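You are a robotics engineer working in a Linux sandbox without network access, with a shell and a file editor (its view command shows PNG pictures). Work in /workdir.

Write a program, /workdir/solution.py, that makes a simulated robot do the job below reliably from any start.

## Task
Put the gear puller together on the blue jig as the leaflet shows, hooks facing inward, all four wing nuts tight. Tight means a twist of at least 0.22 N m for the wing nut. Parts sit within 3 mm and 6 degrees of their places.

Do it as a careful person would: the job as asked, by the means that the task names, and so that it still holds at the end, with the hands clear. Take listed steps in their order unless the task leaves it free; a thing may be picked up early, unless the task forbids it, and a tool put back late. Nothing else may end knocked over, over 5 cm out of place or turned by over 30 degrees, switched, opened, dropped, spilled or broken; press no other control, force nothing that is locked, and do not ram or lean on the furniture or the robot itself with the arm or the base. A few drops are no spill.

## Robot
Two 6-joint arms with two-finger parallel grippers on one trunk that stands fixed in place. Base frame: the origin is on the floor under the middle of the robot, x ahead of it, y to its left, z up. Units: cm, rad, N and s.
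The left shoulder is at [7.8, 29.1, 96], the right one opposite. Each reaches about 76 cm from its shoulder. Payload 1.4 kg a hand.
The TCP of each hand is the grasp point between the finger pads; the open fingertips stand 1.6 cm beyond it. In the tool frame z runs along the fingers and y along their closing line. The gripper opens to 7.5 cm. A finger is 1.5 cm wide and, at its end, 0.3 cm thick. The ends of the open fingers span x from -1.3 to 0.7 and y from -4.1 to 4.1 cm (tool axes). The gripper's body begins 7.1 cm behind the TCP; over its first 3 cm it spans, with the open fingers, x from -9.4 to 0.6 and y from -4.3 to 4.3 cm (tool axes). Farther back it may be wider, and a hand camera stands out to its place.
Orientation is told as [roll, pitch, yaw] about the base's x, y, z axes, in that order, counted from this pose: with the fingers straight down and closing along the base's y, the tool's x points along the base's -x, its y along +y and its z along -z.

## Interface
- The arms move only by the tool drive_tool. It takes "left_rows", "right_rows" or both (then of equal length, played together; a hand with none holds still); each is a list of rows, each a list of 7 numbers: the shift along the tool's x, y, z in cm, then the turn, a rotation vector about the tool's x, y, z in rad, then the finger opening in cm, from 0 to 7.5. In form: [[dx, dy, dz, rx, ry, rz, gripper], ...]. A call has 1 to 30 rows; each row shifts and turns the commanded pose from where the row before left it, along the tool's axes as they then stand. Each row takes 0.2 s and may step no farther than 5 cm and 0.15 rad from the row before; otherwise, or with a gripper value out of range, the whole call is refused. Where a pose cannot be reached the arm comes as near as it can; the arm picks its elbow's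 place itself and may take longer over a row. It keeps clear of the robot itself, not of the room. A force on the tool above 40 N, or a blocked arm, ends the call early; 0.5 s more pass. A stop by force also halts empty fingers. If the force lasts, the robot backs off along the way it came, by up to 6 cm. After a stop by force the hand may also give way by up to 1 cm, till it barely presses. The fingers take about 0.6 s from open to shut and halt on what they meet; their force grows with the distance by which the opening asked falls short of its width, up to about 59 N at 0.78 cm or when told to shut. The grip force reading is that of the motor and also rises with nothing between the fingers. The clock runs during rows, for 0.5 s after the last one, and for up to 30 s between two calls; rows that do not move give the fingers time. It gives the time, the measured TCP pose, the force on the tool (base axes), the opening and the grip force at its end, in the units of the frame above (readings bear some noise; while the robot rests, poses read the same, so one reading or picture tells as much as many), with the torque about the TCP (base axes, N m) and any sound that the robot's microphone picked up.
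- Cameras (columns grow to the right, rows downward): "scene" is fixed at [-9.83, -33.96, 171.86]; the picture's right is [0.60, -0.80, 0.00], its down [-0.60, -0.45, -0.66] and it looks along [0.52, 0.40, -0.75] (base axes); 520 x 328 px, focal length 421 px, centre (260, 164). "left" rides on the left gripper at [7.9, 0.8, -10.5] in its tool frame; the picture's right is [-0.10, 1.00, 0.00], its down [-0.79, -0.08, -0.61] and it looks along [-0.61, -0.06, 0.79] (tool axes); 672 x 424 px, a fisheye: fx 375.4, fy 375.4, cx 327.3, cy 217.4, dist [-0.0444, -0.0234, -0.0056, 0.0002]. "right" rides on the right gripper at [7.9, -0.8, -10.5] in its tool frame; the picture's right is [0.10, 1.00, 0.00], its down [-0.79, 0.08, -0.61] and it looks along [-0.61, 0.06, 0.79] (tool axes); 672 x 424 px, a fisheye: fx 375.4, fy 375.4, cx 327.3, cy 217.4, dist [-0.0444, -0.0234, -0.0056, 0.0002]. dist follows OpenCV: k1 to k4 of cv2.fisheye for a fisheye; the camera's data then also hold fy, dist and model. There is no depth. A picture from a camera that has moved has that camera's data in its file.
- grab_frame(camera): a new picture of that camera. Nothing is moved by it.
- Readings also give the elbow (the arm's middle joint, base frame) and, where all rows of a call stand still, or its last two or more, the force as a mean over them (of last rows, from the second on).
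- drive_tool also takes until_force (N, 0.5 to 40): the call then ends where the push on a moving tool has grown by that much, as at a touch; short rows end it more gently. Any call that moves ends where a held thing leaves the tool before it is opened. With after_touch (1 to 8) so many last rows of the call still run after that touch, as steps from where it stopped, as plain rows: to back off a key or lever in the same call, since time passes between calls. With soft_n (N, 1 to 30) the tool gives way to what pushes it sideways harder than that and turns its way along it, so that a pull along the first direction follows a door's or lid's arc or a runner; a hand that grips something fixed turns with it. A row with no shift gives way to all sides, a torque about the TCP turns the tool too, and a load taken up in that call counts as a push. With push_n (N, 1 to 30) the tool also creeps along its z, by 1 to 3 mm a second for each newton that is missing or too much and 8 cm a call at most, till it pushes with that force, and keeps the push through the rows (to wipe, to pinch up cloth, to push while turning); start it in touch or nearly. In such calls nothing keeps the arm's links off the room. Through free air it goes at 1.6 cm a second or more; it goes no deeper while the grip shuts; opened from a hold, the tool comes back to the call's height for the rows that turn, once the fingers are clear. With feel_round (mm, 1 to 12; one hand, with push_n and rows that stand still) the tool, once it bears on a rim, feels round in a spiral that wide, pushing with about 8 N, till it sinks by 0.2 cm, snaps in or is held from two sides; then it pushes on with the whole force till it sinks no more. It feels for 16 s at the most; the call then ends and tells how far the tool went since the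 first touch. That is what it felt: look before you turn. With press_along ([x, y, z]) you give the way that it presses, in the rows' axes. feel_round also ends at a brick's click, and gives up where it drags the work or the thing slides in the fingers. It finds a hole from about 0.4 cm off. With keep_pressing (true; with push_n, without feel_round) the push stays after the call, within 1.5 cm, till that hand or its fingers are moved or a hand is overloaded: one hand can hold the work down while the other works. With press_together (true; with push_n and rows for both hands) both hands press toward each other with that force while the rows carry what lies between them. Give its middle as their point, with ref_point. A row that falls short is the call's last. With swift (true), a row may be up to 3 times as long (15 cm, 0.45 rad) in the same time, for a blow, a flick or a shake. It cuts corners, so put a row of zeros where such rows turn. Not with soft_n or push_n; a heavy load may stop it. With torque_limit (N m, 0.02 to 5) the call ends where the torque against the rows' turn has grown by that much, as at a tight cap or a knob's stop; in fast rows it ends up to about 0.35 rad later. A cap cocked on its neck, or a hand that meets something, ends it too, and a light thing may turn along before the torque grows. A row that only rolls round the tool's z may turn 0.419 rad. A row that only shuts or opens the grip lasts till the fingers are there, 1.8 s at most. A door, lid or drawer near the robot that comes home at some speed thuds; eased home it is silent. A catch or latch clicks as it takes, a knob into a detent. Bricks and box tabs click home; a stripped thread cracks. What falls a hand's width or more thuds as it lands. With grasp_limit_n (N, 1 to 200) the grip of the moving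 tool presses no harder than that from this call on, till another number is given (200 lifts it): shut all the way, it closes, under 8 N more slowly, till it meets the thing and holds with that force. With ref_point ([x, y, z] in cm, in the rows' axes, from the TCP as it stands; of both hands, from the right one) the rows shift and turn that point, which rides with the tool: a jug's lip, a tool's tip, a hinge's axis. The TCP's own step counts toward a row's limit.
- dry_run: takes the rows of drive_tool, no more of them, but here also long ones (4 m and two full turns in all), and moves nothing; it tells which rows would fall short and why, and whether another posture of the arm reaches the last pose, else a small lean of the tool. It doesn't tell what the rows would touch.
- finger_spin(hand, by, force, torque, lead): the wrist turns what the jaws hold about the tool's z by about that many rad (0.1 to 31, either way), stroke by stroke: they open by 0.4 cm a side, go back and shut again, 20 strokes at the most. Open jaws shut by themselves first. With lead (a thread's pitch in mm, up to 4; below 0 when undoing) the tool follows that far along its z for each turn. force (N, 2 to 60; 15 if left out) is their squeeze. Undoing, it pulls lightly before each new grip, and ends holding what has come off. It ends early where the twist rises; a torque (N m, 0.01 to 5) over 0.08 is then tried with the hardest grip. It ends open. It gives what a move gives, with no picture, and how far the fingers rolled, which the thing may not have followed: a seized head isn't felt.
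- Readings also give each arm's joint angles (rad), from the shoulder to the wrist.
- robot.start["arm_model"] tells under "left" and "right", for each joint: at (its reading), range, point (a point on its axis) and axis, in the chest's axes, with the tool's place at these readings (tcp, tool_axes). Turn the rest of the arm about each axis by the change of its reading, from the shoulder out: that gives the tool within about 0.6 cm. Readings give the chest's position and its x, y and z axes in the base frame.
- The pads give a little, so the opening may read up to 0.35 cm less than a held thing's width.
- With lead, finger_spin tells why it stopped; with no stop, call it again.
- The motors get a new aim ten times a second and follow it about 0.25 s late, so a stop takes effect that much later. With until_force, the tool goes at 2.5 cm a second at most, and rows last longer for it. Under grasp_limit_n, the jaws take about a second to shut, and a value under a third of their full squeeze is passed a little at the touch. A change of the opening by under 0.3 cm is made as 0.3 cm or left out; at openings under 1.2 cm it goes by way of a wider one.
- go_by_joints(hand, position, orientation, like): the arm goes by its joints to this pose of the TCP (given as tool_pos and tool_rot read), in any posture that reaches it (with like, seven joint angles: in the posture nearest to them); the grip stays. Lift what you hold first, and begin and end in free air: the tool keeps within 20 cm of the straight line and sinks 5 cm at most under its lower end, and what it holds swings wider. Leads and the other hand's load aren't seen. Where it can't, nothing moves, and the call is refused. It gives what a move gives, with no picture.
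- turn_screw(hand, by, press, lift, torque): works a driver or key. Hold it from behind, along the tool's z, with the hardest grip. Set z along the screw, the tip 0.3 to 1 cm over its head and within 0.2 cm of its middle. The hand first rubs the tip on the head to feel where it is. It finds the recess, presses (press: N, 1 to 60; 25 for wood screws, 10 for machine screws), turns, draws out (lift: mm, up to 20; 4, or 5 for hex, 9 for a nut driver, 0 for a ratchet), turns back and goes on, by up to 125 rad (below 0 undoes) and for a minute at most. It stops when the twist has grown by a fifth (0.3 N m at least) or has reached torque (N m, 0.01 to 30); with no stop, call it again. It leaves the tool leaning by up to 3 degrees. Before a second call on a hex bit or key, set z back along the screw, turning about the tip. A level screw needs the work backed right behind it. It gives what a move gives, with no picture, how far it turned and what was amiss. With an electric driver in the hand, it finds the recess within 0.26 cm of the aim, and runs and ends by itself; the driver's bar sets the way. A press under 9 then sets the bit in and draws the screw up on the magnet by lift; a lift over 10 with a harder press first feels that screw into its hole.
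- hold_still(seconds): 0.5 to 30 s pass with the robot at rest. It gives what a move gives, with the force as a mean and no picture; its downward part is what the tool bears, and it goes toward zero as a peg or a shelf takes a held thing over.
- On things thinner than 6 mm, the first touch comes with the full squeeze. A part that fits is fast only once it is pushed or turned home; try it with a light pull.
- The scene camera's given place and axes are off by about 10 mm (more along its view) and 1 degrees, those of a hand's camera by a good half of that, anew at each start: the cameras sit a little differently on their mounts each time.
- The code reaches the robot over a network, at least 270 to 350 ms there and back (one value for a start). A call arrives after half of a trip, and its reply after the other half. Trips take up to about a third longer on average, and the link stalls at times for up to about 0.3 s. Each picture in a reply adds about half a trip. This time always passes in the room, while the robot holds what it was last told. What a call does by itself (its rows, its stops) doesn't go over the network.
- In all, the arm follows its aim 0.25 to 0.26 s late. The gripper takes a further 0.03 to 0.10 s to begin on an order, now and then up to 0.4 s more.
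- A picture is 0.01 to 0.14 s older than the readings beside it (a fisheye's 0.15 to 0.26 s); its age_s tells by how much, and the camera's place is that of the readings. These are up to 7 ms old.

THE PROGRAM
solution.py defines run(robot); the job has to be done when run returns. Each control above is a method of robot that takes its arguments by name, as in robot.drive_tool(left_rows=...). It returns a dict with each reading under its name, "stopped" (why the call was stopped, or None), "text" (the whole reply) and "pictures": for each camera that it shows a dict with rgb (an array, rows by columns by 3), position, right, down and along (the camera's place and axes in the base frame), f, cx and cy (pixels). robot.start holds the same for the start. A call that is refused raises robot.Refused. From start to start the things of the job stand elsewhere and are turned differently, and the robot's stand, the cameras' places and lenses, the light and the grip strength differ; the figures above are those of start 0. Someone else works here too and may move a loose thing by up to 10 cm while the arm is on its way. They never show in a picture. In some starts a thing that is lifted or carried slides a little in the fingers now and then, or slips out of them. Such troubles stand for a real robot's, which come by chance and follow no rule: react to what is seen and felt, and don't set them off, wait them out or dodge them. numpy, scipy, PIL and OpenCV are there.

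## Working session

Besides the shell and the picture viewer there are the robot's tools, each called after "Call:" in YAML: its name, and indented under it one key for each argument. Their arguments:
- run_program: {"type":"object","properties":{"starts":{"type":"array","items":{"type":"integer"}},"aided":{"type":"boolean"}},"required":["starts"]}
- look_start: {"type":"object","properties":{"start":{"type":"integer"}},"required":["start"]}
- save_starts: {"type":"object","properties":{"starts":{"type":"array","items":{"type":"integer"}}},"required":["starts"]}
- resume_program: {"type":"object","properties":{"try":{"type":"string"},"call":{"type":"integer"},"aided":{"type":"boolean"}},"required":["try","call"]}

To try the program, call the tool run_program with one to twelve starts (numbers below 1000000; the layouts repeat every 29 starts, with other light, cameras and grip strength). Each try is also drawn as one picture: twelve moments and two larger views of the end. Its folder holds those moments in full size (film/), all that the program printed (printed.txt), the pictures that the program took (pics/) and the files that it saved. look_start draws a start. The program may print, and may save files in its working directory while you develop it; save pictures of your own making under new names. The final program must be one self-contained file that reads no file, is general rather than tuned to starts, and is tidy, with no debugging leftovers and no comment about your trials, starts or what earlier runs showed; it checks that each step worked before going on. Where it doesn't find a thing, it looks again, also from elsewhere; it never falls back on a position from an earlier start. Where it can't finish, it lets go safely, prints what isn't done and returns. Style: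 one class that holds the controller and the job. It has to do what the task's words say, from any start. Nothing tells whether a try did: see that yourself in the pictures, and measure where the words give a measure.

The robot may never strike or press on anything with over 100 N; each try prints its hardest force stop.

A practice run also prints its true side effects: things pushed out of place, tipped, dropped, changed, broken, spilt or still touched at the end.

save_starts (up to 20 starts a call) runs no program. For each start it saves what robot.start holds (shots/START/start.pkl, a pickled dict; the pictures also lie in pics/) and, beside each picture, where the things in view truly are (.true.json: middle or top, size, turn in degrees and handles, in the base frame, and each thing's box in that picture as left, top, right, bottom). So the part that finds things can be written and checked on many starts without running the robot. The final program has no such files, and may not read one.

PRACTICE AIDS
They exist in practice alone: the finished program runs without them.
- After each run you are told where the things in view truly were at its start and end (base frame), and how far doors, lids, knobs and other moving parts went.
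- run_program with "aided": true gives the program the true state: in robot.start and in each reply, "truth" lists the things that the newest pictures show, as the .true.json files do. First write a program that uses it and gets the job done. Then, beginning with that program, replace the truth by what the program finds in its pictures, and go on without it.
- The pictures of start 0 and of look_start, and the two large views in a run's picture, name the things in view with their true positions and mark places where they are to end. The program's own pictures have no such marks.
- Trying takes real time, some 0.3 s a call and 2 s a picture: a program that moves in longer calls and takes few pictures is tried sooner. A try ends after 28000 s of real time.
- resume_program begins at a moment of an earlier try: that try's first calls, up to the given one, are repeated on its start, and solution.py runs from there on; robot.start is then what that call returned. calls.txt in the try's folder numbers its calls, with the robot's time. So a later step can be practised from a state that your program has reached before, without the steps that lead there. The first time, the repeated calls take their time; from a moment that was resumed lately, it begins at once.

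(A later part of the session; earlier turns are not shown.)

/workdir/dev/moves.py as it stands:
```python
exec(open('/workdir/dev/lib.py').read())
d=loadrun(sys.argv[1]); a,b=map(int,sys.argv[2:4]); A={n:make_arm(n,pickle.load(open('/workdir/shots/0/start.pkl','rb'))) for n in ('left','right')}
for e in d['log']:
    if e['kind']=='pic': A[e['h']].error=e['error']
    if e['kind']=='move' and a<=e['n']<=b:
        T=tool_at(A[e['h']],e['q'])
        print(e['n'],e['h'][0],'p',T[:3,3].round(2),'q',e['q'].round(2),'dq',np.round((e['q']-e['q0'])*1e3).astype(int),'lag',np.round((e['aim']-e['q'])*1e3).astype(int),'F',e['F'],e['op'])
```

```bash
cd /workdir; python3 tmp/anom3.py 2>&1 | cut -c1-210
```

```text
032_start42 jig [41.271  0.785 75.   ] 0.024041149307644404
    left [-0.019  0.012  0.012  0.051  0.014  0.   ] mount [ 0.048 -0.174  0.    -0.001  0.007  0.005] foot [ 0.017  0.024 -0.069  0.003 -0.018  0.001]
    right [ 0.022  0.014  0.004 -0.008 -0.    -0.021] mount [0.427 0.214 0.144 0.002 0.007 0.001] foot [-0.017 -0.024  0.002 -0.002 -0.018  0.001]
561 r read [ 0.54  1.15  0.67  1.2   1.14 -1.27] real [ 0.54  1.15  0.69  1.18  1.15 -1.28] dp [ 2.1  1.2 -3.2] rot [ -2. -20.  18.]
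572 r read [0.66 1.21 0.48 1.36 1.98 1.4 ] real [0.66 1.21 0.48 1.36 1.99 1.39] dp [-0.4 -0.7 -2.4] rot [-18.  -1.  15.]
587 l read [ 0.54  1.2   0.43  1.3   1.11 -1.5 ] real [ 0.52  1.17  0.58  1.29  1.12 -1.51] dp [-11.9  23.  -23.1] rot [62. 69. 11.]
596 l read [ 0.56  0.93  0.81  1.13  1.32 -0.83] real [ 0.55  1.    0.7   1.24  1.34 -0.85] dp [ 0.6 11.  -6.7] rot [49. 41.  1.]
606 l read [ 0.58  1.12  0.63  1.22  1.21 -1.28] real [ 0.57  1.18  0.53  1.33  1.23 -1.29] dp [-1.6 13.1 -5.7] rot [55. 32.  2.]
623 l read [ 0.56  0.91  0.84  1.12  1.32 -0.83] real [ 0.55  0.98  0.74  1.22  1.33 -0.84] dp [ 0.6 11.1 -6.5] rot [48. 38.  2.]
634 l read [ 0.58  1.22  0.44  1.32  1.22 -1.53] real [ 0.57  1.21  0.51  1.33  1.25 -1.54] dp [ -9.6  18.4 -18.1] rot [67. 51.  0.]
654 l read [ 0.6   1.25  0.44  1.32  1.29 -1.59] real [ 0.6   1.21  0.53  1.32  1.32 -1.61] dp [-7.4 16.  -7.4] rot [54. 29. -2.]
666 l read [ 0.58  1.21  0.49  1.29  1.22 -1.26] real [ 0.57  1.22  0.49  1.34  1.24 -1.27] dp [-3.6 15.3 -5.1] rot [49. 27.  3.]
679 l read [ 0.61  1.29  0.43  1.3   1.3  -1.2 ] real [ 0.6   1.25  0.53  1.29  1.33 -1.21] dp [-5.1 17.1 -5.5] rot [49. 23.  4.]
032_start32 jig [47.475  7.812 75.   ] 0.05601031469423066
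    left [-0.047  0.019  0.004  0.031  0.033 -0.015] mount [-0.187 -0.295 -0.104 -0.006 -0.004 -0.001] foot [ 0.043  0.208  0.066  0.001 -0.022  0.003]
    right [ 0.057  0.012 -0.019 -0.091 -0.007  0.053] mount [ 0.209 -0.255  0.877 -0.007  0.003  0.005] foot [-0.043 -0.208  0.05  -0.003 -0.007  0.004]
637 l read [ 0.38  1.25  0.42  1.27  1.04 -1.3 ] real [ 0.39  1.3   0.38  1.35  1.08 -1.31] dp [-13.6   8.8 -18.6] rot [ 67.  58. -15.]
654 l read [ 0.38  1.2   0.52  1.25  1.01 -1.31] real [ 0.38  1.27  0.38  1.36  1.05 -1.32] dp [-2.6  4.5 -4.4] rot [ 48.  12. -15.]
663 l read [ 0.4   1.25  0.43  1.24  1.11 -1.2 ] real [ 0.41  1.31  0.33  1.32  1.15 -1.21] dp [-4.3  5.5 -5.6] rot [ 49.  14. -13.]
739 l read [ 0.41  1.13  0.61  1.14  1.13 -1.06] real [ 0.42  1.21  0.46  1.25  1.17 -1.08] dp [-0.3  6.2 -4.6] rot [51. 16. -8.]
749 l read [ 0.36  1.26  0.45  1.24  0.97 -1.3 ] real [ 0.36  1.29  0.4   1.3   1.01 -1.32] dp [-4.6  5.3 -4.6] rot [ 47.  12. -13.]
868 l read [ 0.35  1.22  0.54  1.24  0.92 -1.35] real [ 0.35  1.27  0.43  1.33  0.96 -1.36] dp [-2.1  3.9 -4.3] rot [ 47.   8. -13.]
891 l read [ 0.35  1.23  0.49  1.26  0.92 -1.36] real [ 0.35  1.27  0.43  1.33  0.97 -1.38] dp [-3.4  4.  -2.7] rot [ 48.   5. -14.]
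927 l read [ 0.26  1.17  0.58  1.46  0.95 -1.93] real [ 0.27  1.27  0.39  1.59  0.99 -1.95] dp [-0.5  1.9 -3.3] rot [ 41.  14. -22.]
1062 r read [0.91 1.35 0.37 1.21 2.11 0.97] real [0.95 1.05 1.   0.81 2.11 1.05] dp [-21.9   0.9  -2. ] rot [102. -62. -39.]
032_start39 jig [ 51.862 -11.22   75.   ] -0.01794528855875209
    left [ 0.006  0.027 -0.007 -0.018 -0.034 -0.009] mount [ 0.471 -0.602 -0.296 -0.005  0.002 -0.001] foot [ 0.001 -0.169  0.202 -0.    -0.02  -0.   ]
    right [ 0.009  0.013 -0.005  0.022  0.092 -0.014] mount [ 0.158  0.558 -1.04  -0.009  0.004  0.001] foot [-0.001  0.169 -0.11   0.001 -0.013  0.001]
800 r read [0.41 1.03 0.89 0.79 1.98 0.83] real [0.45 1.06 0.83 0.84 2.08 0.82] dp [-3.   3.9  1.3] rot [-99. -15.   4.]
817 r read [0.44 0.93 1.11 0.56 2.03 0.75] real [0.47 0.95 1.08 0.6  2.13 0.74] dp [-3.9  3.4  1.1] rot [-97. -18.  -6.]
900 r read [0.53 1.19 0.56 1.15 1.94 1.1 ] real [0.56 1.3  0.36 1.27 2.04 1.09] dp [-0.7  0.6  1.2] rot [-100.  -25.   20.]
909 r read [0.49 1.14 0.59 1.07 1.79 0.79] real [0.52 1.21 0.46 1.16 1.89 0.78] dp [-1.6  0.7 -0.6] rot [-99. -23.  13.]
983 r read [0.53 1.24 0.42 1.23 1.97 1.15] real [0.56 1.26 0.39 1.27 2.07 1.13] dp [-4.5 -1.4  0.4] rot [-101.  -27.   22.]
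1015 r read [0.53 1.28 0.44 1.16 1.97 1.13] real [0.56 1.31 0.38 1.21 2.07 1.11] dp [-4.   0.4 -1. ] rot [-101.  -29.   24.]
1073 r read [0.53 1.28 0.39 1.2  1.94 1.04] real [0.56 1.29 0.43 1.21 2.03 1.02] dp [-11.7  -7.1 -13.9] rot [-122.   10.   24.]
1090 r read [0.59 1.32 0.44 1.19 2.17 1.35] real [0.62 1.33 0.42 1.2  2.27 1.32] dp [-2.7 -1.6  2.4] rot [-101.  -33.   30.]
1125 r read [0.58 1.31 0.42 1.2  2.11 1.27] real [0.61 1.35 0.37 1.27 2.2  1.25] dp [-8.4 -6.1 -5.6] rot [-118.   -1.   25.]
032_start29 jig [47.29  14.814 75.   ] -0.00827554303653997
    left [ 0.01   0.005 -0.005 -0.012  0.009  0.027] mount [-0.204 -0.102  0.55   0.     0.005  0.003] foot [-0.012  0.202 -0.033 -0.001 -0.006 -0.001]
    right [-0.019  0.017  0.006 -0.007 -0.054 -0.021] mount [ 0.144  0.035 -0.905 -0.002  0.003 -0.   ] foot [ 0.012 -0.202  0.071 -0.006 -0.021 -0.001]
589 l read [ 0.28  1.24  0.52  1.47  1.32 -1.84] real [ 0.29  1.21  0.58  1.42  1.33 -1.81] dp [-0.9 -0.4 -0.2] rot [ 8. -9. 23.]
599 l read [ 0.29  1.19  0.51  1.45  1.32 -1.55] real [ 0.29  1.15  0.59  1.4   1.33 -1.52] dp [-1.9 -0.3 -0.2] rot [ 8. -7. 27.]
975 r read [1.03 1.21 0.52 1.16 2.07 1.07] real [1.01 1.21 0.57 1.13 2.03 1.04] dp [ 1.  -5.3 -8.1] rot [-4. 38. 18.]
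```

```bash
cd /workdir; f(){ grep -v -E 'identify|review|slot' runs/032_start$1/log.txt | awk -v a=$2 -v b=$3 '$1>=a && $1<=b' | cut -c1-150; echo; }; f 39 1180 1215; f 33 940 972; f 29 605 625; python3 dev/moves.py 032_start39 1190 1197;  python3 dev/moves.py 032_start33 952 959; CY=212 python3 dev/pic.py 032_start39:1190,1203,032_start33:952,965 200 3 all
```

```text
1182 aimed [ -1.5   0.8  13.4 | -0.8   0.2  -0.0]
1183 tap [ -0.0   1.5   8.1 | -1.0  -0.0   0.1]
1184 tap [  0.7   0.0   8.0 | -1.0  -0.0  -0.1]
1185 twisted [ -0.5  -0.2   7.1 | -0.8   1.9 -171.6]
1187 wobble 0.21
1191 jig 0.70 [ -0.2   1.5   1.0]
1191 nut 0.61 [ -0.1  -0.1   8.2 |  0.0   0.1 -44.6] off [  3.7  -1.0  -0.4 | -0.5  -1.8  -7.6]
1191 stroke 0 right 12 1.88 0.80 10.00
1197 swung 10.00 [ -1.0  -0.9 -17.1 |  0.8   0.4   0.0]
1197 !! trouble the fingers did not get round a nut
1205 jig 0.72 [  0.0   1.5   1.7]
1205 jig 0.70 [ -0.3   1.7   0.3]
1205 jig 0.77 [ -0.4   1.7   0.0]
1205 nut 0.79 [  0.3  -0.0   7.9 | -0.0   0.1  40.0] off [  1.6  -0.5  -1.3 | -0.3  -0.2  84.8]
1207 jig 0.77 [ -0.3   1.6  -0.1]
1207 nut 0.82 [  0.0   0.1   8.6 | -0.1   0.0  39.7] off [ -0.1   0.2   0.7 | -0.1  -0.1  -0.3]
1207 stroke 0 right 12 4.28 2.50 10.00
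1211 swung 0.70 [  0.4   1.2   1.1 | -0.2   0.1  -0.1]
1212 shut 4.28 4.24 57.60
1213 twisted True [0.07, -0.03, 0.06] [  0.1  -3.0  -0.9 |  0.5  -1.9 -179.2]

942 held nut 0.70 [ -0.3   0.0   0.3 | -0.4  -0.3  -0.3] 1.77
942 jig 0.68 [ -0.1   0.5   3.4]
944 aimed [  0.9   0.3  12.1 |  0.4  -0.2   0.0]
945 tap [ -1.5  -0.2   7.0 |  0.4   0.5  -0.0]
946 tap [ -2.3  -0.2   7.0 |  0.4   0.6  -0.0]
947 tap [  0.1  -0.6   5.8 |  0.4   0.1  -0.1]
948 twisted [  0.0   0.7   5.6 | -0.5  -0.7 -163.6]
950 wobble 0.14
954 jig 0.70 [ -1.2   0.6   1.2]
954 nut 0.79 [  0.2  -0.0   8.0 | -0.2  -0.1 -118.0] off [  2.1   0.6  -1.3 |  0.5   0.4   0.8]
954 stroke 0 left 12 1.88 1.30 10.00
959 swung 9.61 [ -6.5  -4.9 -15.4 |  1.9  -0.1  -0.1]
959 !! trouble the fingers did not get round a nut
967 jig 0.71 [ -0.1   0.2   1.9]
967 jig 0.71 [  0.9   0.3   0.4]
967 jig 0.73 [  0.3   0.8   1.5]
967 nut 0.73 [  0.2  -0.2   8.5 |  0.1   0.2   4.9] off [  0.2   1.5  -0.8 | -0.0   0.1 122.8]
969 jig 0.73 [  0.4   0.5   1.5]
969 nut 0.80 [  0.1  -0.0   9.3 | -0.1   0.1   4.9] off [ -0.1   0.2   0.8 | -0.2  -0.1   0.0]
969 stroke 0 left 12 4.28 2.50 15.00

605 twisted True [-0.01, -0.01, 0.1] [ -1.8  -1.9  -1.2 |  0.2   0.3 -179.6]
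608 jig 0.67 [ -0.1   0.4   1.3]
608 nut 0.78 [ -0.0   0.1   6.5 | -0.1   0.1  77.0] off [  1.7  -0.6  -0.8 | -0.3   0.4   0.0]
608 stroke 2 left 12 1.88 0.80 15.00
614 swung 3.36 [  0.5   2.9   5.8 | -0.8   0.2  -0.2]
614 !! trouble the fingers did not get round a nut
622 jig 0.75 [  0.3   0.2   0.8]
622 jig 0.70 [  0.2   0.1   0.7]
622 jig 0.73 [  0.1  -0.3   1.5]
622 nut 0.78 [  0.1  -0.1   6.5 | -0.0   0.1  76.3] off [ -0.6  -0.3  -1.3 |  0.2   0.0  -0.5]
624 jig 0.75 [  0.5  -0.1   1.0]
624 nut 0.80 [  0.1   0.0   6.7 | -0.1   0.0  76.2] off [  0.1   0.1   0.2 | -0.1   0.0  -0.1]
624 stroke 0 left 12 1.88 0.80 15.00

1193 r p [48.24 -5.33 83.77] q [ 0.55  0.97  0.94  1.25  1.31 -1.78] dq [  -15   -86   180  -178  -467 -3803] lag [ -2   6 -13  22  12 -13] F [-2.3, -1.5, -0.6] 3.15
1194 r p [48.34 -5.14 83.18] q [ 0.55  0.97  0.97  1.21  1.3  -1.77] dq [  0  -2  26 -38  -7  10] lag [ -1  44  55 -70 -23   9] F [3.0, 1.3, 13.7] 3.17
1195 r p [48.24 -5.12 83.29] q [ 0.55  0.94  1.01  1.18  1.3  -1.77] dq [  1 -26  44 -33   0  -4] lag [  0  22  36 -56 -25 -19] F [3.7, 1.9, 8.9] 3.15
1196 r p [48.24 -5.16 83.15] q [ 0.55  0.95  1.01  1.18  1.3  -1.77] dq [-1  6 -5  3  0  0] lag [  1  64  -2 -40 -24  -1] F [-8.3, -4.1, 7.4] 3.17
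1197 r p [48.28 -5.18 83.13] q [ 0.55  0.95  1.    1.19  1.3  -1.77] dq [ -1   6 -11   9   0   0] lag [  0  59   5 -45 -28  -2] F [-7.8, -4.4, 7.5] 3.17
952 l p [55.31 26.11 84.02] q [ 0.12  1.04  0.81  1.39  1.4  -2.03] dq [  0 -17 -74  88   0   0] lag [ -1 -37 -15  21  -1  -3] F [0.2, 0.1, -1.5] 3.17
955 l p [54.93 26.01 83.45] q [0.08 1.01 0.9  1.25 1.78 1.45] dq [ -38  -31   83 -140  381 3478] lag [ -2  -2 -15  26   1  26] F [0.8, 1.4, 0.8] 3.17
956 l p [55.48 25.94 83.08] q [0.08 1.   0.93 1.2  1.76 1.46] dq [ -6  -9  33 -53 -19   7] lag [  0  44  48 -51 -27  20] F [3.4, 0.6, 12.3] 3.15
957 l p [55.53 25.9  83.07] q [0.08 1.   0.92 1.2  1.76 1.46] dq [ 0  3 -6  2 -2 -1] lag [  0  58   3   0 -39  -1] F [-8.4, 1.6, 5.4] 3.15
958 l p [55.52 25.94 83.1 ] q [0.08 1.   0.92 1.2  1.76 1.44] dq [ -3   1  -2   0  -5 -14] lag [  3  60   0   1 -35 -13] F [-8.2, 1.2, 5.3] 3.17
959 l p [55.53 25.81 83.1 ] q [0.08 0.98 0.95 1.17 1.76 1.45] dq [  4 -18  34 -28   3   8] lag [ 12  11  46 -43  -3  26] F [5.6, 1.1, 7.7] 3.17
```

View /workdir/tmp/a.png

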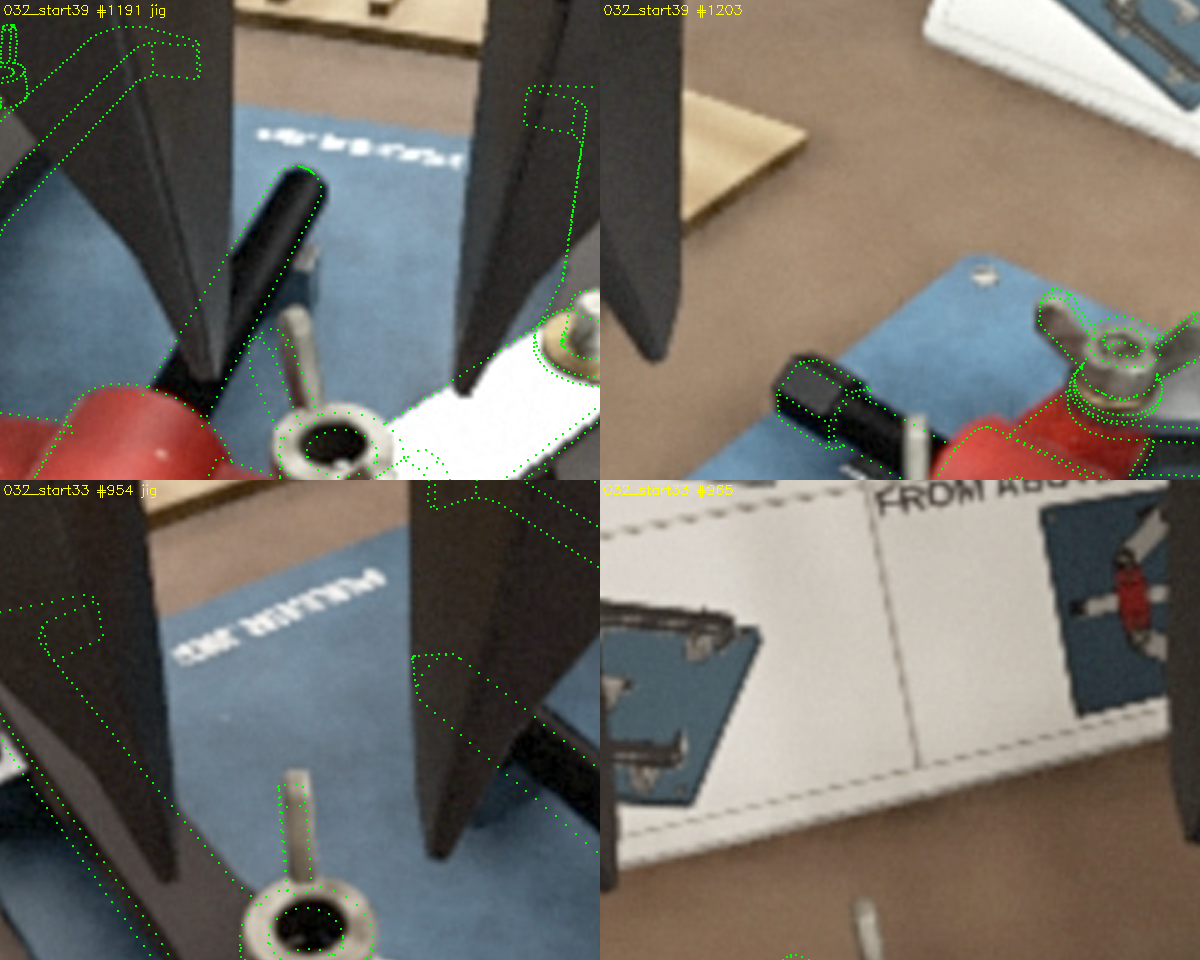

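```bash
cd /workdir; f(){ grep -v -E 'identify|review|slot| jig ' runs/032_start$1/log.txt | awk -v a=$2 -v b=$3 '$1>=a && $1<=b' | cut -c1-150; echo; }; grep ^part runs/032_start33/log.txt | grep -v -E 'link|washer'; f 33 100 400 | grep -v -E 'refit|reach|shut' | head -60;  f 33 480 560 | grep -E '===|!!'; CY=212 python3 dev/pic.py 032_start33:378,425,485,500 300 2 all
```

```text
part yoke [59.4 58.8 76.6] up 0.97 merit 0.73
part jaw [51.4 36.1 75.5] up 1.00 merit 0.82
part jaw [34.5 65.2 75.5] up -1.00 merit 0.65
part nut [ 58.1 -27.8  73.8] up 1.00 merit 0.73
part bolt [ 66.4 -21.8  73.8] up 1.00 merit 0.69
part nut [48.7  8.6 73.9] up 1.00 merit 0.69
part nut [ 33.6 -10.9  74.9] up 1.00 merit 0.67
part nut [32.1  9.1 74. ] up 1.00 merit 0.62
part bolt [36.  12.8 74.9] up -0.12 merit 0.61
part bolt [67.7 -3.5 74.1] up 1.00 merit 0.60
part bolt [27.5 16.1 73.9] up 1.00 merit 0.59
109 held jaw 0.87 [ -0.1   0.2  -0.2 | -0.0  -0.3   0.1] 1.77
118 === move bolt bolt left True 0.49 [27.5, 16.1, 74.0] -5.00 1.00 216.50
129 held bolt 0.66 [  0.8  -0.0   0.2 | -0.3  -0.4  -0.3] 0.83
133 held bolt 0.54 [  0.1   0.0   0.0 |  0.2  -0.6  -0.2] 0.86
136 aimed [ -2.7   2.3  10.8 | -0.6   0.8   0.4]
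137 tap [  0.0  -1.3   1.5 | -1.1   0.5  -0.2]
138 seat bolt 0.54 [ -0.0  -0.1   1.5 | -0.4   0.0   0.0] else (0.68, array([-0.03,  0.  ,  0.29, -0.03,  0.02,  0.  ]))
141 seat bolt 0.73 [  0.0  -0.3   0.3 | -0.3  -0.2   0.0] else (0.76, array([ 0.01,  0.  ,  0.27, -0.03,  0.  ,  0.  ]))
141 === move bolt bolt right False 4.50 [66.4, -21.8, 74.0] 35.00 1.00 250.90
157 held bolt 0.69 [ -2.5   0.6   1.3 |  0.3   3.6  -0.8] 0.83
174 === move bolt bolt left True 0.06 [31.8, 20.2, 74.0] 0.00 1.00 322.20
183 held bolt 0.69 [ -0.5   1.3   0.3 |  1.5   0.4  -0.3] 0.83
187 held bolt 0.70 [  0.1  -0.2  -0.4 | -1.0  -0.0   0.2] 0.83
188 aimed [  0.4   1.0  11.0 | -0.3   0.9   0.1]
189 tap [  0.4   0.1   1.8 | -0.3   1.2  -0.1]
190 seat bolt 0.71 [ -0.0   0.0   1.9 |  0.0   0.6   0.0] else (0.67, array([ 0.05,  0.03,  0.32,  0.02, -0.02, -0.  ]))
193 seat bolt 0.71 [  0.0  -0.1   0.0 | -0.0  -0.1  -0.0] else (0.7, array([-0.06,  0.01,  0.25,  0.  , -0.03, -0.  ]))
193 === move bolt bolt right False 7.14 [67.7, -3.5, 74.0] 50.00 1.00 355.30
198 === move bolt bolt right False 7.28 [67.8, -3.4, 74.0] 50.00 1.00 372.90
213 held bolt 0.67 [ -0.6   0.9   0.4 |  0.8  -1.0   0.2] 0.81
229 === move bolt bolt left True 0.06 [31.7, 17.5, 74.0] -0.00 1.00 431.20
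242 held bolt 0.75 [  0.2  -0.8   0.2 | -0.5  -0.2  -0.4] 0.83
246 held bolt 0.53 [ -1.3   2.3  -1.8 | -0.4  -1.0  -1.2] 0.83
249 aimed [ -3.8   0.1  10.8 |  0.6  -0.2  -0.0]
250 tap [ -4.0  -0.5  10.4 |  0.5  -0.2  -0.0]
251 shaken [ -4.1   1.8  10.0 |  0.4  -0.1  -0.4]
255 aslant [ -3.4  -1.0  11.8 | -3.5   6.9  -0.2]
256 dragged [ -2.9   0.8  11.9 | -3.5   7.4  -0.5]
257 levelled [ -3.9  -0.3  10.5 |  0.1   1.0  -1.3]
260 held bolt 0.52 [  0.6   0.3  -0.3 |  0.5  -1.0   0.7] 0.83
263 aimed [ -3.8   0.3  10.4 | -0.0   1.3  -0.0]
264 tap [ -4.0   1.0  10.2 | -0.1   1.3   0.1]
265 shaken [ -4.0   1.4  10.0 | -0.1   1.4  -0.7]
269 aslant [ -3.7   0.7   9.3 | -3.5  -5.7  -0.0]
270 dragged [ -5.5   1.5   9.0 | -3.6  -5.5  -0.4]
271 levelled [ -3.8   0.1   9.8 | -0.1  -0.3  -1.1]
274 held bolt 0.54 [  0.1  -0.1  -0.0 |  0.1  -0.2   0.8] 0.83
277 aimed [ -2.4   0.8  10.1 |  0.2   0.6   0.0]
278 tap [ -2.6   0.6   9.8 |  0.1   0.6  -0.0]
279 shaken [ -2.6  -0.4   9.7 |  0.1   0.7  -0.8]
283 aslant [ -1.9  -0.5  11.3 |  3.7   7.3  -0.1]
284 dragged [ -1.1  -0.1  11.2 |  3.8   7.7   0.5]
285 levelled [ -2.0   1.6   9.9 |  0.2   0.9  -0.7]
288 held bolt 0.56 [  0.0  -0.2  -0.1 | -0.3   0.1   0.5] 0.83
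291 aimed [ -3.3  -0.9  11.9 |  0.1   0.8  -0.0]
292 tap [ -3.3  -2.4   9.9 |  0.1   0.8  -0.2]
293 shaken [ -3.3  -0.4   9.8 |  0.1   0.8  -0.6]
297 aslant [ -4.4  -0.6   8.9 |  3.7  -5.5   0.2]
298 dragged [ -5.9  -2.7   8.5 |  3.6  -5.4   0.6]
299 levelled [ -4.5  -0.9   9.7 |  0.3  -0.2  -1.0]
302 held bolt 0.56 [ -0.0  -0.2  -0.2 | -0.3   0.1   0.8] 0.83
305 aimed [ -1.9   0.2  11.5 |  0.1   0.3   0.0]
306 tap [ -2.3   2.1   9.7 | -0.0   0.5   0.3]
307 shaken [ -2.2   2.0   9.7 | -0.2   0.5  -0.3]
311 aslant [ -2.8  -0.1   9.0 | -3.3  -6.1  -0.1]
312 dragged [ -4.6   1.0   8.7 | -3.4  -6.1  -0.5]
313 levelled [ -3.2  -0.0   9.3 |  0.1  -0.3  -1.0]
316 held bolt 0.60 [ -0.1   0.1  -0.2 |  0.4   0.3   0.3] 0.83
319 aimed [  3.3  -0.4  15.1 |  0.1   0.0   0.1]
320 tap [  4.4  -1.3  14.6 |  0.1  -0.1   0.1]
480 === move bolt bolt right False 10.42 [36.0, 12.7, 75.0] 15.00 1.00 937.10
508 === move bolt bolt right False 9.38 [49.1, -26.3, 75.0] 45.00 1.00 993.70
533 === move bolt bolt left True 3.11 [38.9, -25.4, 74.0] 40.00 1.00 1046.70
```

View /workdir/tmp/a.png

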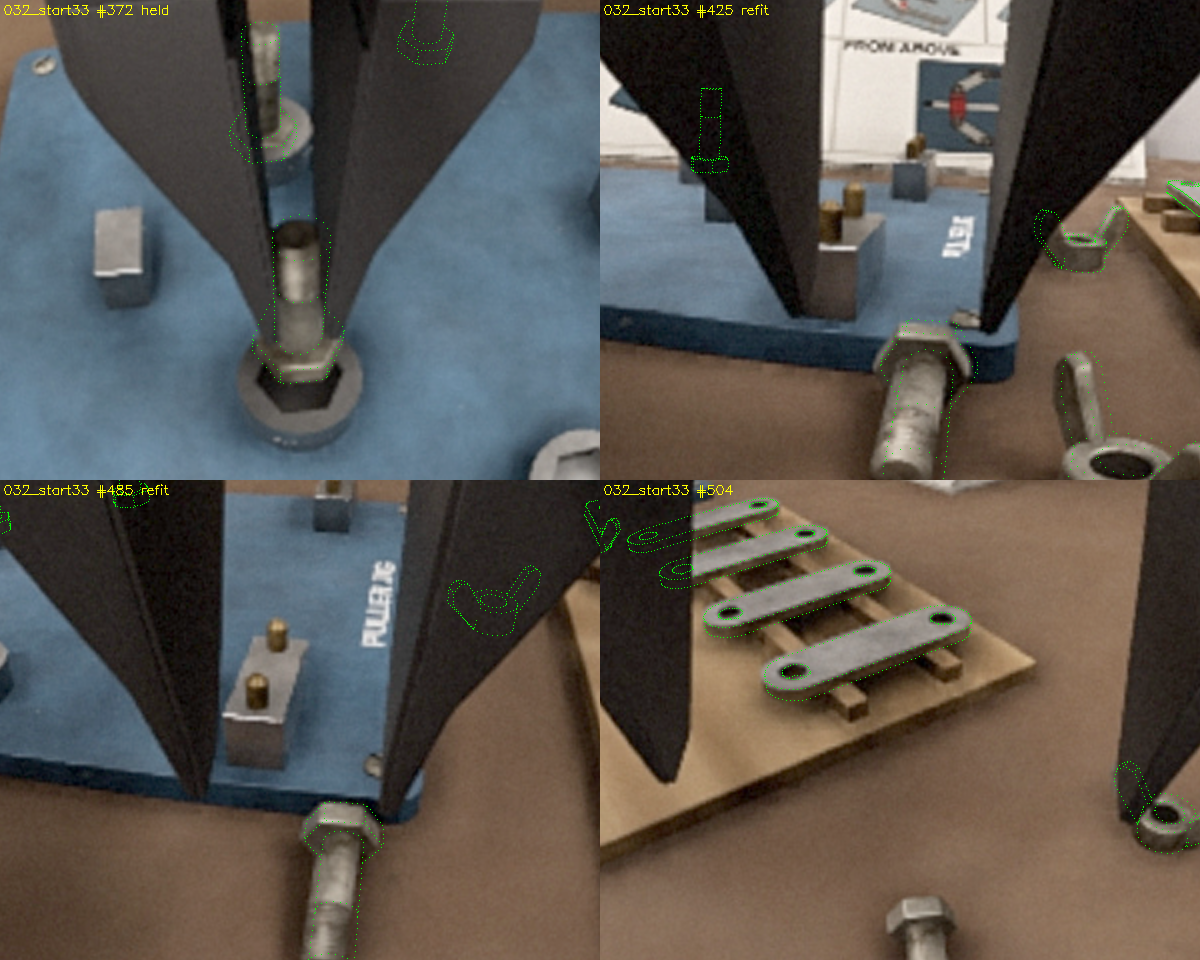

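```bash
cd /workdir; for d in runs/03[012]_start*; do grep -B1 -E '^[0-9]+ wobble' $d/log.txt 2>/dev/null| grep -v '^--' | paste - - | awk -v d=${d#runs/} '{$2="";print d, $0}' | cut -c1-110; done | head -70; grep -n "joints is None\|joints=None" src/*.py; cat dev/sub.py dev/fake.py
```

```text
032_start29 584  [ -0.0 0.5 6.8 | 0.9 1.0 -164.0] 586 wobble 0.14
032_start29 740  [ -0.3 1.3 7.8 | -0.9 0.8 -178.8] 742 wobble 0.12
032_start29 854  [ 0.1 1.0 7.3 | -0.9 1.1 -179.0] 856 wobble 0.29
032_start29 969  [ 1.1 -0.2 7.0 | -0.8 -0.2 -109.0] 971 wobble 0.20
032_start32 604  [ 22.3 -5.9 30.8 | 6.2 -4.4 -132.6] 606 wobble 0.20
032_start32 921  [ -0.4 -2.3 6.0 | 0.8 0.0 -169.2] 923 wobble 0.01
032_start32 1056  [-10.2 -13.8 -10.8 | -6.9 -1.0 -100.6] 1058 wobble 0.09
032_start32 1221  [ -0.5 -2.9 4.7 | -0.8 0.8 -172.0] 1223 wobble 0.15
032_start33 948  [ 0.0 0.7 5.6 | -0.5 -0.7 -163.6] 950 wobble 0.14
032_start33 1104  [ 0.4 0.2 7.3 | -0.5 0.8 -179.1] 1106 wobble 0.26
032_start33 1217  [ -0.5 0.3 7.3 | -1.6 -0.8 -178.9] 1219 wobble 0.10
032_start33 1363  [ -0.5 -1.5 7.6 | 1.3 -0.3 179.8] 1365 wobble 0.23
032_start39 650  [ 1.5 0.7 5.6 | 0.8 0.4 -116.8] 652 wobble 0.11
032_start39 894  [ 1.0 0.4 6.8 | 0.4 1.0 -109.0] 896 wobble 0.06
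032_start39 1185  [ -0.5 -0.2 7.1 | -0.8 1.9 -171.6] 1187 wobble 0.21
032_start39 1341  [ 0.4 -3.2 6.3 | 0.3 -1.8 -148.2] 1343 wobble 0.04
032_start42 566  [ 1.8 1.0 6.4 | -0.1 1.4 -148.0] 568 wobble 0.08
032_start42 940  [-16.2 2.1 6.7 | -3.4 0.1 -147.8] 942 wobble 0.88
032_start42 955  [ -6.5 5.4 17.6 | -2.4 -0.5 -139.8] 957 wobble 0.95
032_start42 970  [ -8.7 14.6 7.5 | -0.2 2.0 -139.6] 972 wobble 0.80
032_start42 985  [ -5.4 15.7 7.4 | -0.8 1.6 -139.7] 987 wobble 0.72
032_start42 1000  [ -4.0 15.4 7.2 | -0.5 3.0 -139.4] 1002 wobble 0.70
032_start42 1015  [ -2.7 15.9 7.0 | -1.1 1.3 -139.8] 1017 wobble 1.13
032_start48 641  [ 0.6 -0.2 6.8 | 0.6 1.3 -179.3] 643 wobble 0.19
032_start48 772  [ -0.3 0.8 8.1 | 1.9 0.8 -154.9] 774 wobble 0.12
032_start48 890  [ 1.6 -0.2 7.6 | -1.1 0.3 179.9] 892 wobble 0.03
032_start48 1029  [ 2.1 -2.1 7.9 | 2.2 -0.6 -179.8] 1031 wobble 0.02
032_start51 674  [ 0.5 0.1 7.1 | -0.3 0.5 -179.7] 676 wobble 0.07
032_start51 800  [ -0.0 -0.5 8.8 | 0.1 1.7 -148.5] 802 wobble 0.24
032_start51 932  [ 0.4 1.8 7.1 | 1.0 -0.3 -179.2] 934 wobble 0.05
032_start51 1040  [ 0.9 2.4 7.7 | 1.1 1.1 -178.8] 1042 wobble 0.08
032_start53 655  [-25.5 9.3 -21.5 | -6.4 8.4 -116.2] 657 wobble 1.05
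032_start53 717  [-24.0 13.5 -38.4 | -0.3 6.7 -101.5] 719 wobble 1.02
032_start53 925  [-16.3 7.0 -31.6 | 1.4 5.6 -117.3] 927 wobble 0.21
032_start53 1141  [ -9.5 -4.2 -23.7 | 1.7 3.9 -101.3] 1143 wobble 1.20
032_start53 1156  [-14.1 -5.7 -24.4 | -1.6 4.1 -92.9] 1158 wobble 0.96
032_start53 1170  [-21.2 -6.3 -26.2 | -3.4 2.0 -92.9] 1172 wobble 1.09
032_start53 1183  [-16.1 -7.9 -23.8 | -5.4 3.4 -85.5] 1185 wobble 0.20
src/e_cal.py:14:                if sighting.joints is None:
src/g_job.py:38:        if joints is None:
def sub(p,*pairs):
    s=open(p).read()
    for a,b in zip(pairs[::2],pairs[1::2]):
        assert s.count(a)==1,(p,a,s.count(a))
        s=s.replace(a,b)
    open(p,'w').write(s)
"""ideal-kinematics stand-in robot; vision is stubbed: catches python errors in the motion code"""
exec(open('/workdir/dev/data.py').read())
import traceback
class Refused(Exception): pass
class Fake:
    Refused=Refused
    def __init__(s,j):
        s.j=j; s.start=j.now; s.state={k:v for k,v in j.now.items() if k not in('pictures','arm_model')}; s.n=0; s.cmd={}; s.rng=np.random.default_rng(1); s.q={}; s.rows=0; s.turned=0
        for a in j.arms: s.q[a.name]=j.joints(a); s.cmd[a.name]=forward(a,s.q[a.name],False)[0]
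    def arm(s,n): return s.j.arms[n=='right']
    def follow(s,a):
        e=a.error; a.error=np.zeros(18); aim=postures(a,s.cmd[a.name],-0.1); a.error=e
        if np.isnan(aim[0]): print('   fake: out of reach',s.n); return
        aim=aim-a.sag; q=s.q[a.name]; s.q[a.name]=np.clip(q,aim-FRICTION,aim+FRICTION)
    def reply(s,a):
        q=s.q[a.name]; T=forward(a,q,False)[0]; s.n+=1
        s.state=dict(s.state); s.state.update({a.name+'_joint angles':np.insert(q,2,0).round(3),a.name+'_tool_pos':T[:3,3].round(2),'stopped':None,'text':''})
        s.state['time_s']+=1; return s.state
    def go_by_joints(s,hand,position,orientation,like):
        a=s.arm(hand); s.cmd[hand]=tool_frame(position,orientation); s.follow(a); return s.reply(a)
    def drive_tool(s,left_rows=None,right_rows=None,**k):
        h='left' if left_rows else 'right'; a=s.arm(h); rows=left_rows or right_rows; assert 1<=len(rows)<=30
        for r in rows:
            assert np.linalg.norm(r[:3])<=5 and np.linalg.norm(r[3:6])<=0.15 and 0<=r[6]<=7.5,r
            s.cmd[h]=s.cmd[h]@nudge(np.array(r[:6])); s.follow(a); s.state['time_s']+=0.2; s.rows+=1
        s.state[h+'_opening']=r[6] if r[6]>0 else s.width
        if 'torque_limit' in k: s.turned+=1
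        s.state[h+'_moment']=[0,0,0.08 if s.turned<3 else 0.6]
        return s.reply(a)
def sim(n):
    j=job(n); r=j.robot=Fake(j); log=[]; j.note=lambda *a:(log.append(a), print('  ',r.n,*a) if str(a[0]).startswith('!!') else 0)
    j.look=lambda arm:None; j.relocate=lambda *a:None; j.held_fit=lambda *a:None; j.register=lambda v:np.eye(4); j.seated=lambda *a:True
    j.inspect=lambda *a:[None]; j.wobble=lambda arm:0.1
    def seek(part,places):
        if KINDS[part.kind].topple and part.pose[2,2]>.5: part.pose=level(*part.pose[:2,3],j.heights[cell_of(part.pose[:3,3])],heading(part.pose))
    j.seek=seek
    def find_nut(nut):
        H=j.jig.pose@nut.seat.pose; nut.pose=level(*H[:3,3]+Z*0.3*max(3-r.turned,0),heading(nut.pose)); return 0.3*max(3-r.turned,0)
    j.find_nut=find_nut
    shut=j.shut
    def shut2(arm,part,width,force): r.width=width; return shut(arm,part,width,force)
    j.shut=shut2
    ent=j.entered; j.entered=lambda *a: r.rng.random()<0.3
    t=time.time()
    for seat in j.seats:
        r.turned=0; n0=r.n
        try: j.fill(seat)
        except Exception: traceback.print_exc(); return
    print(n,'ok calls',r.n,'rows',r.rows,'cpu',round(time.time()-t))
for n in sys.argv[1:]: sim(int(n))
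```

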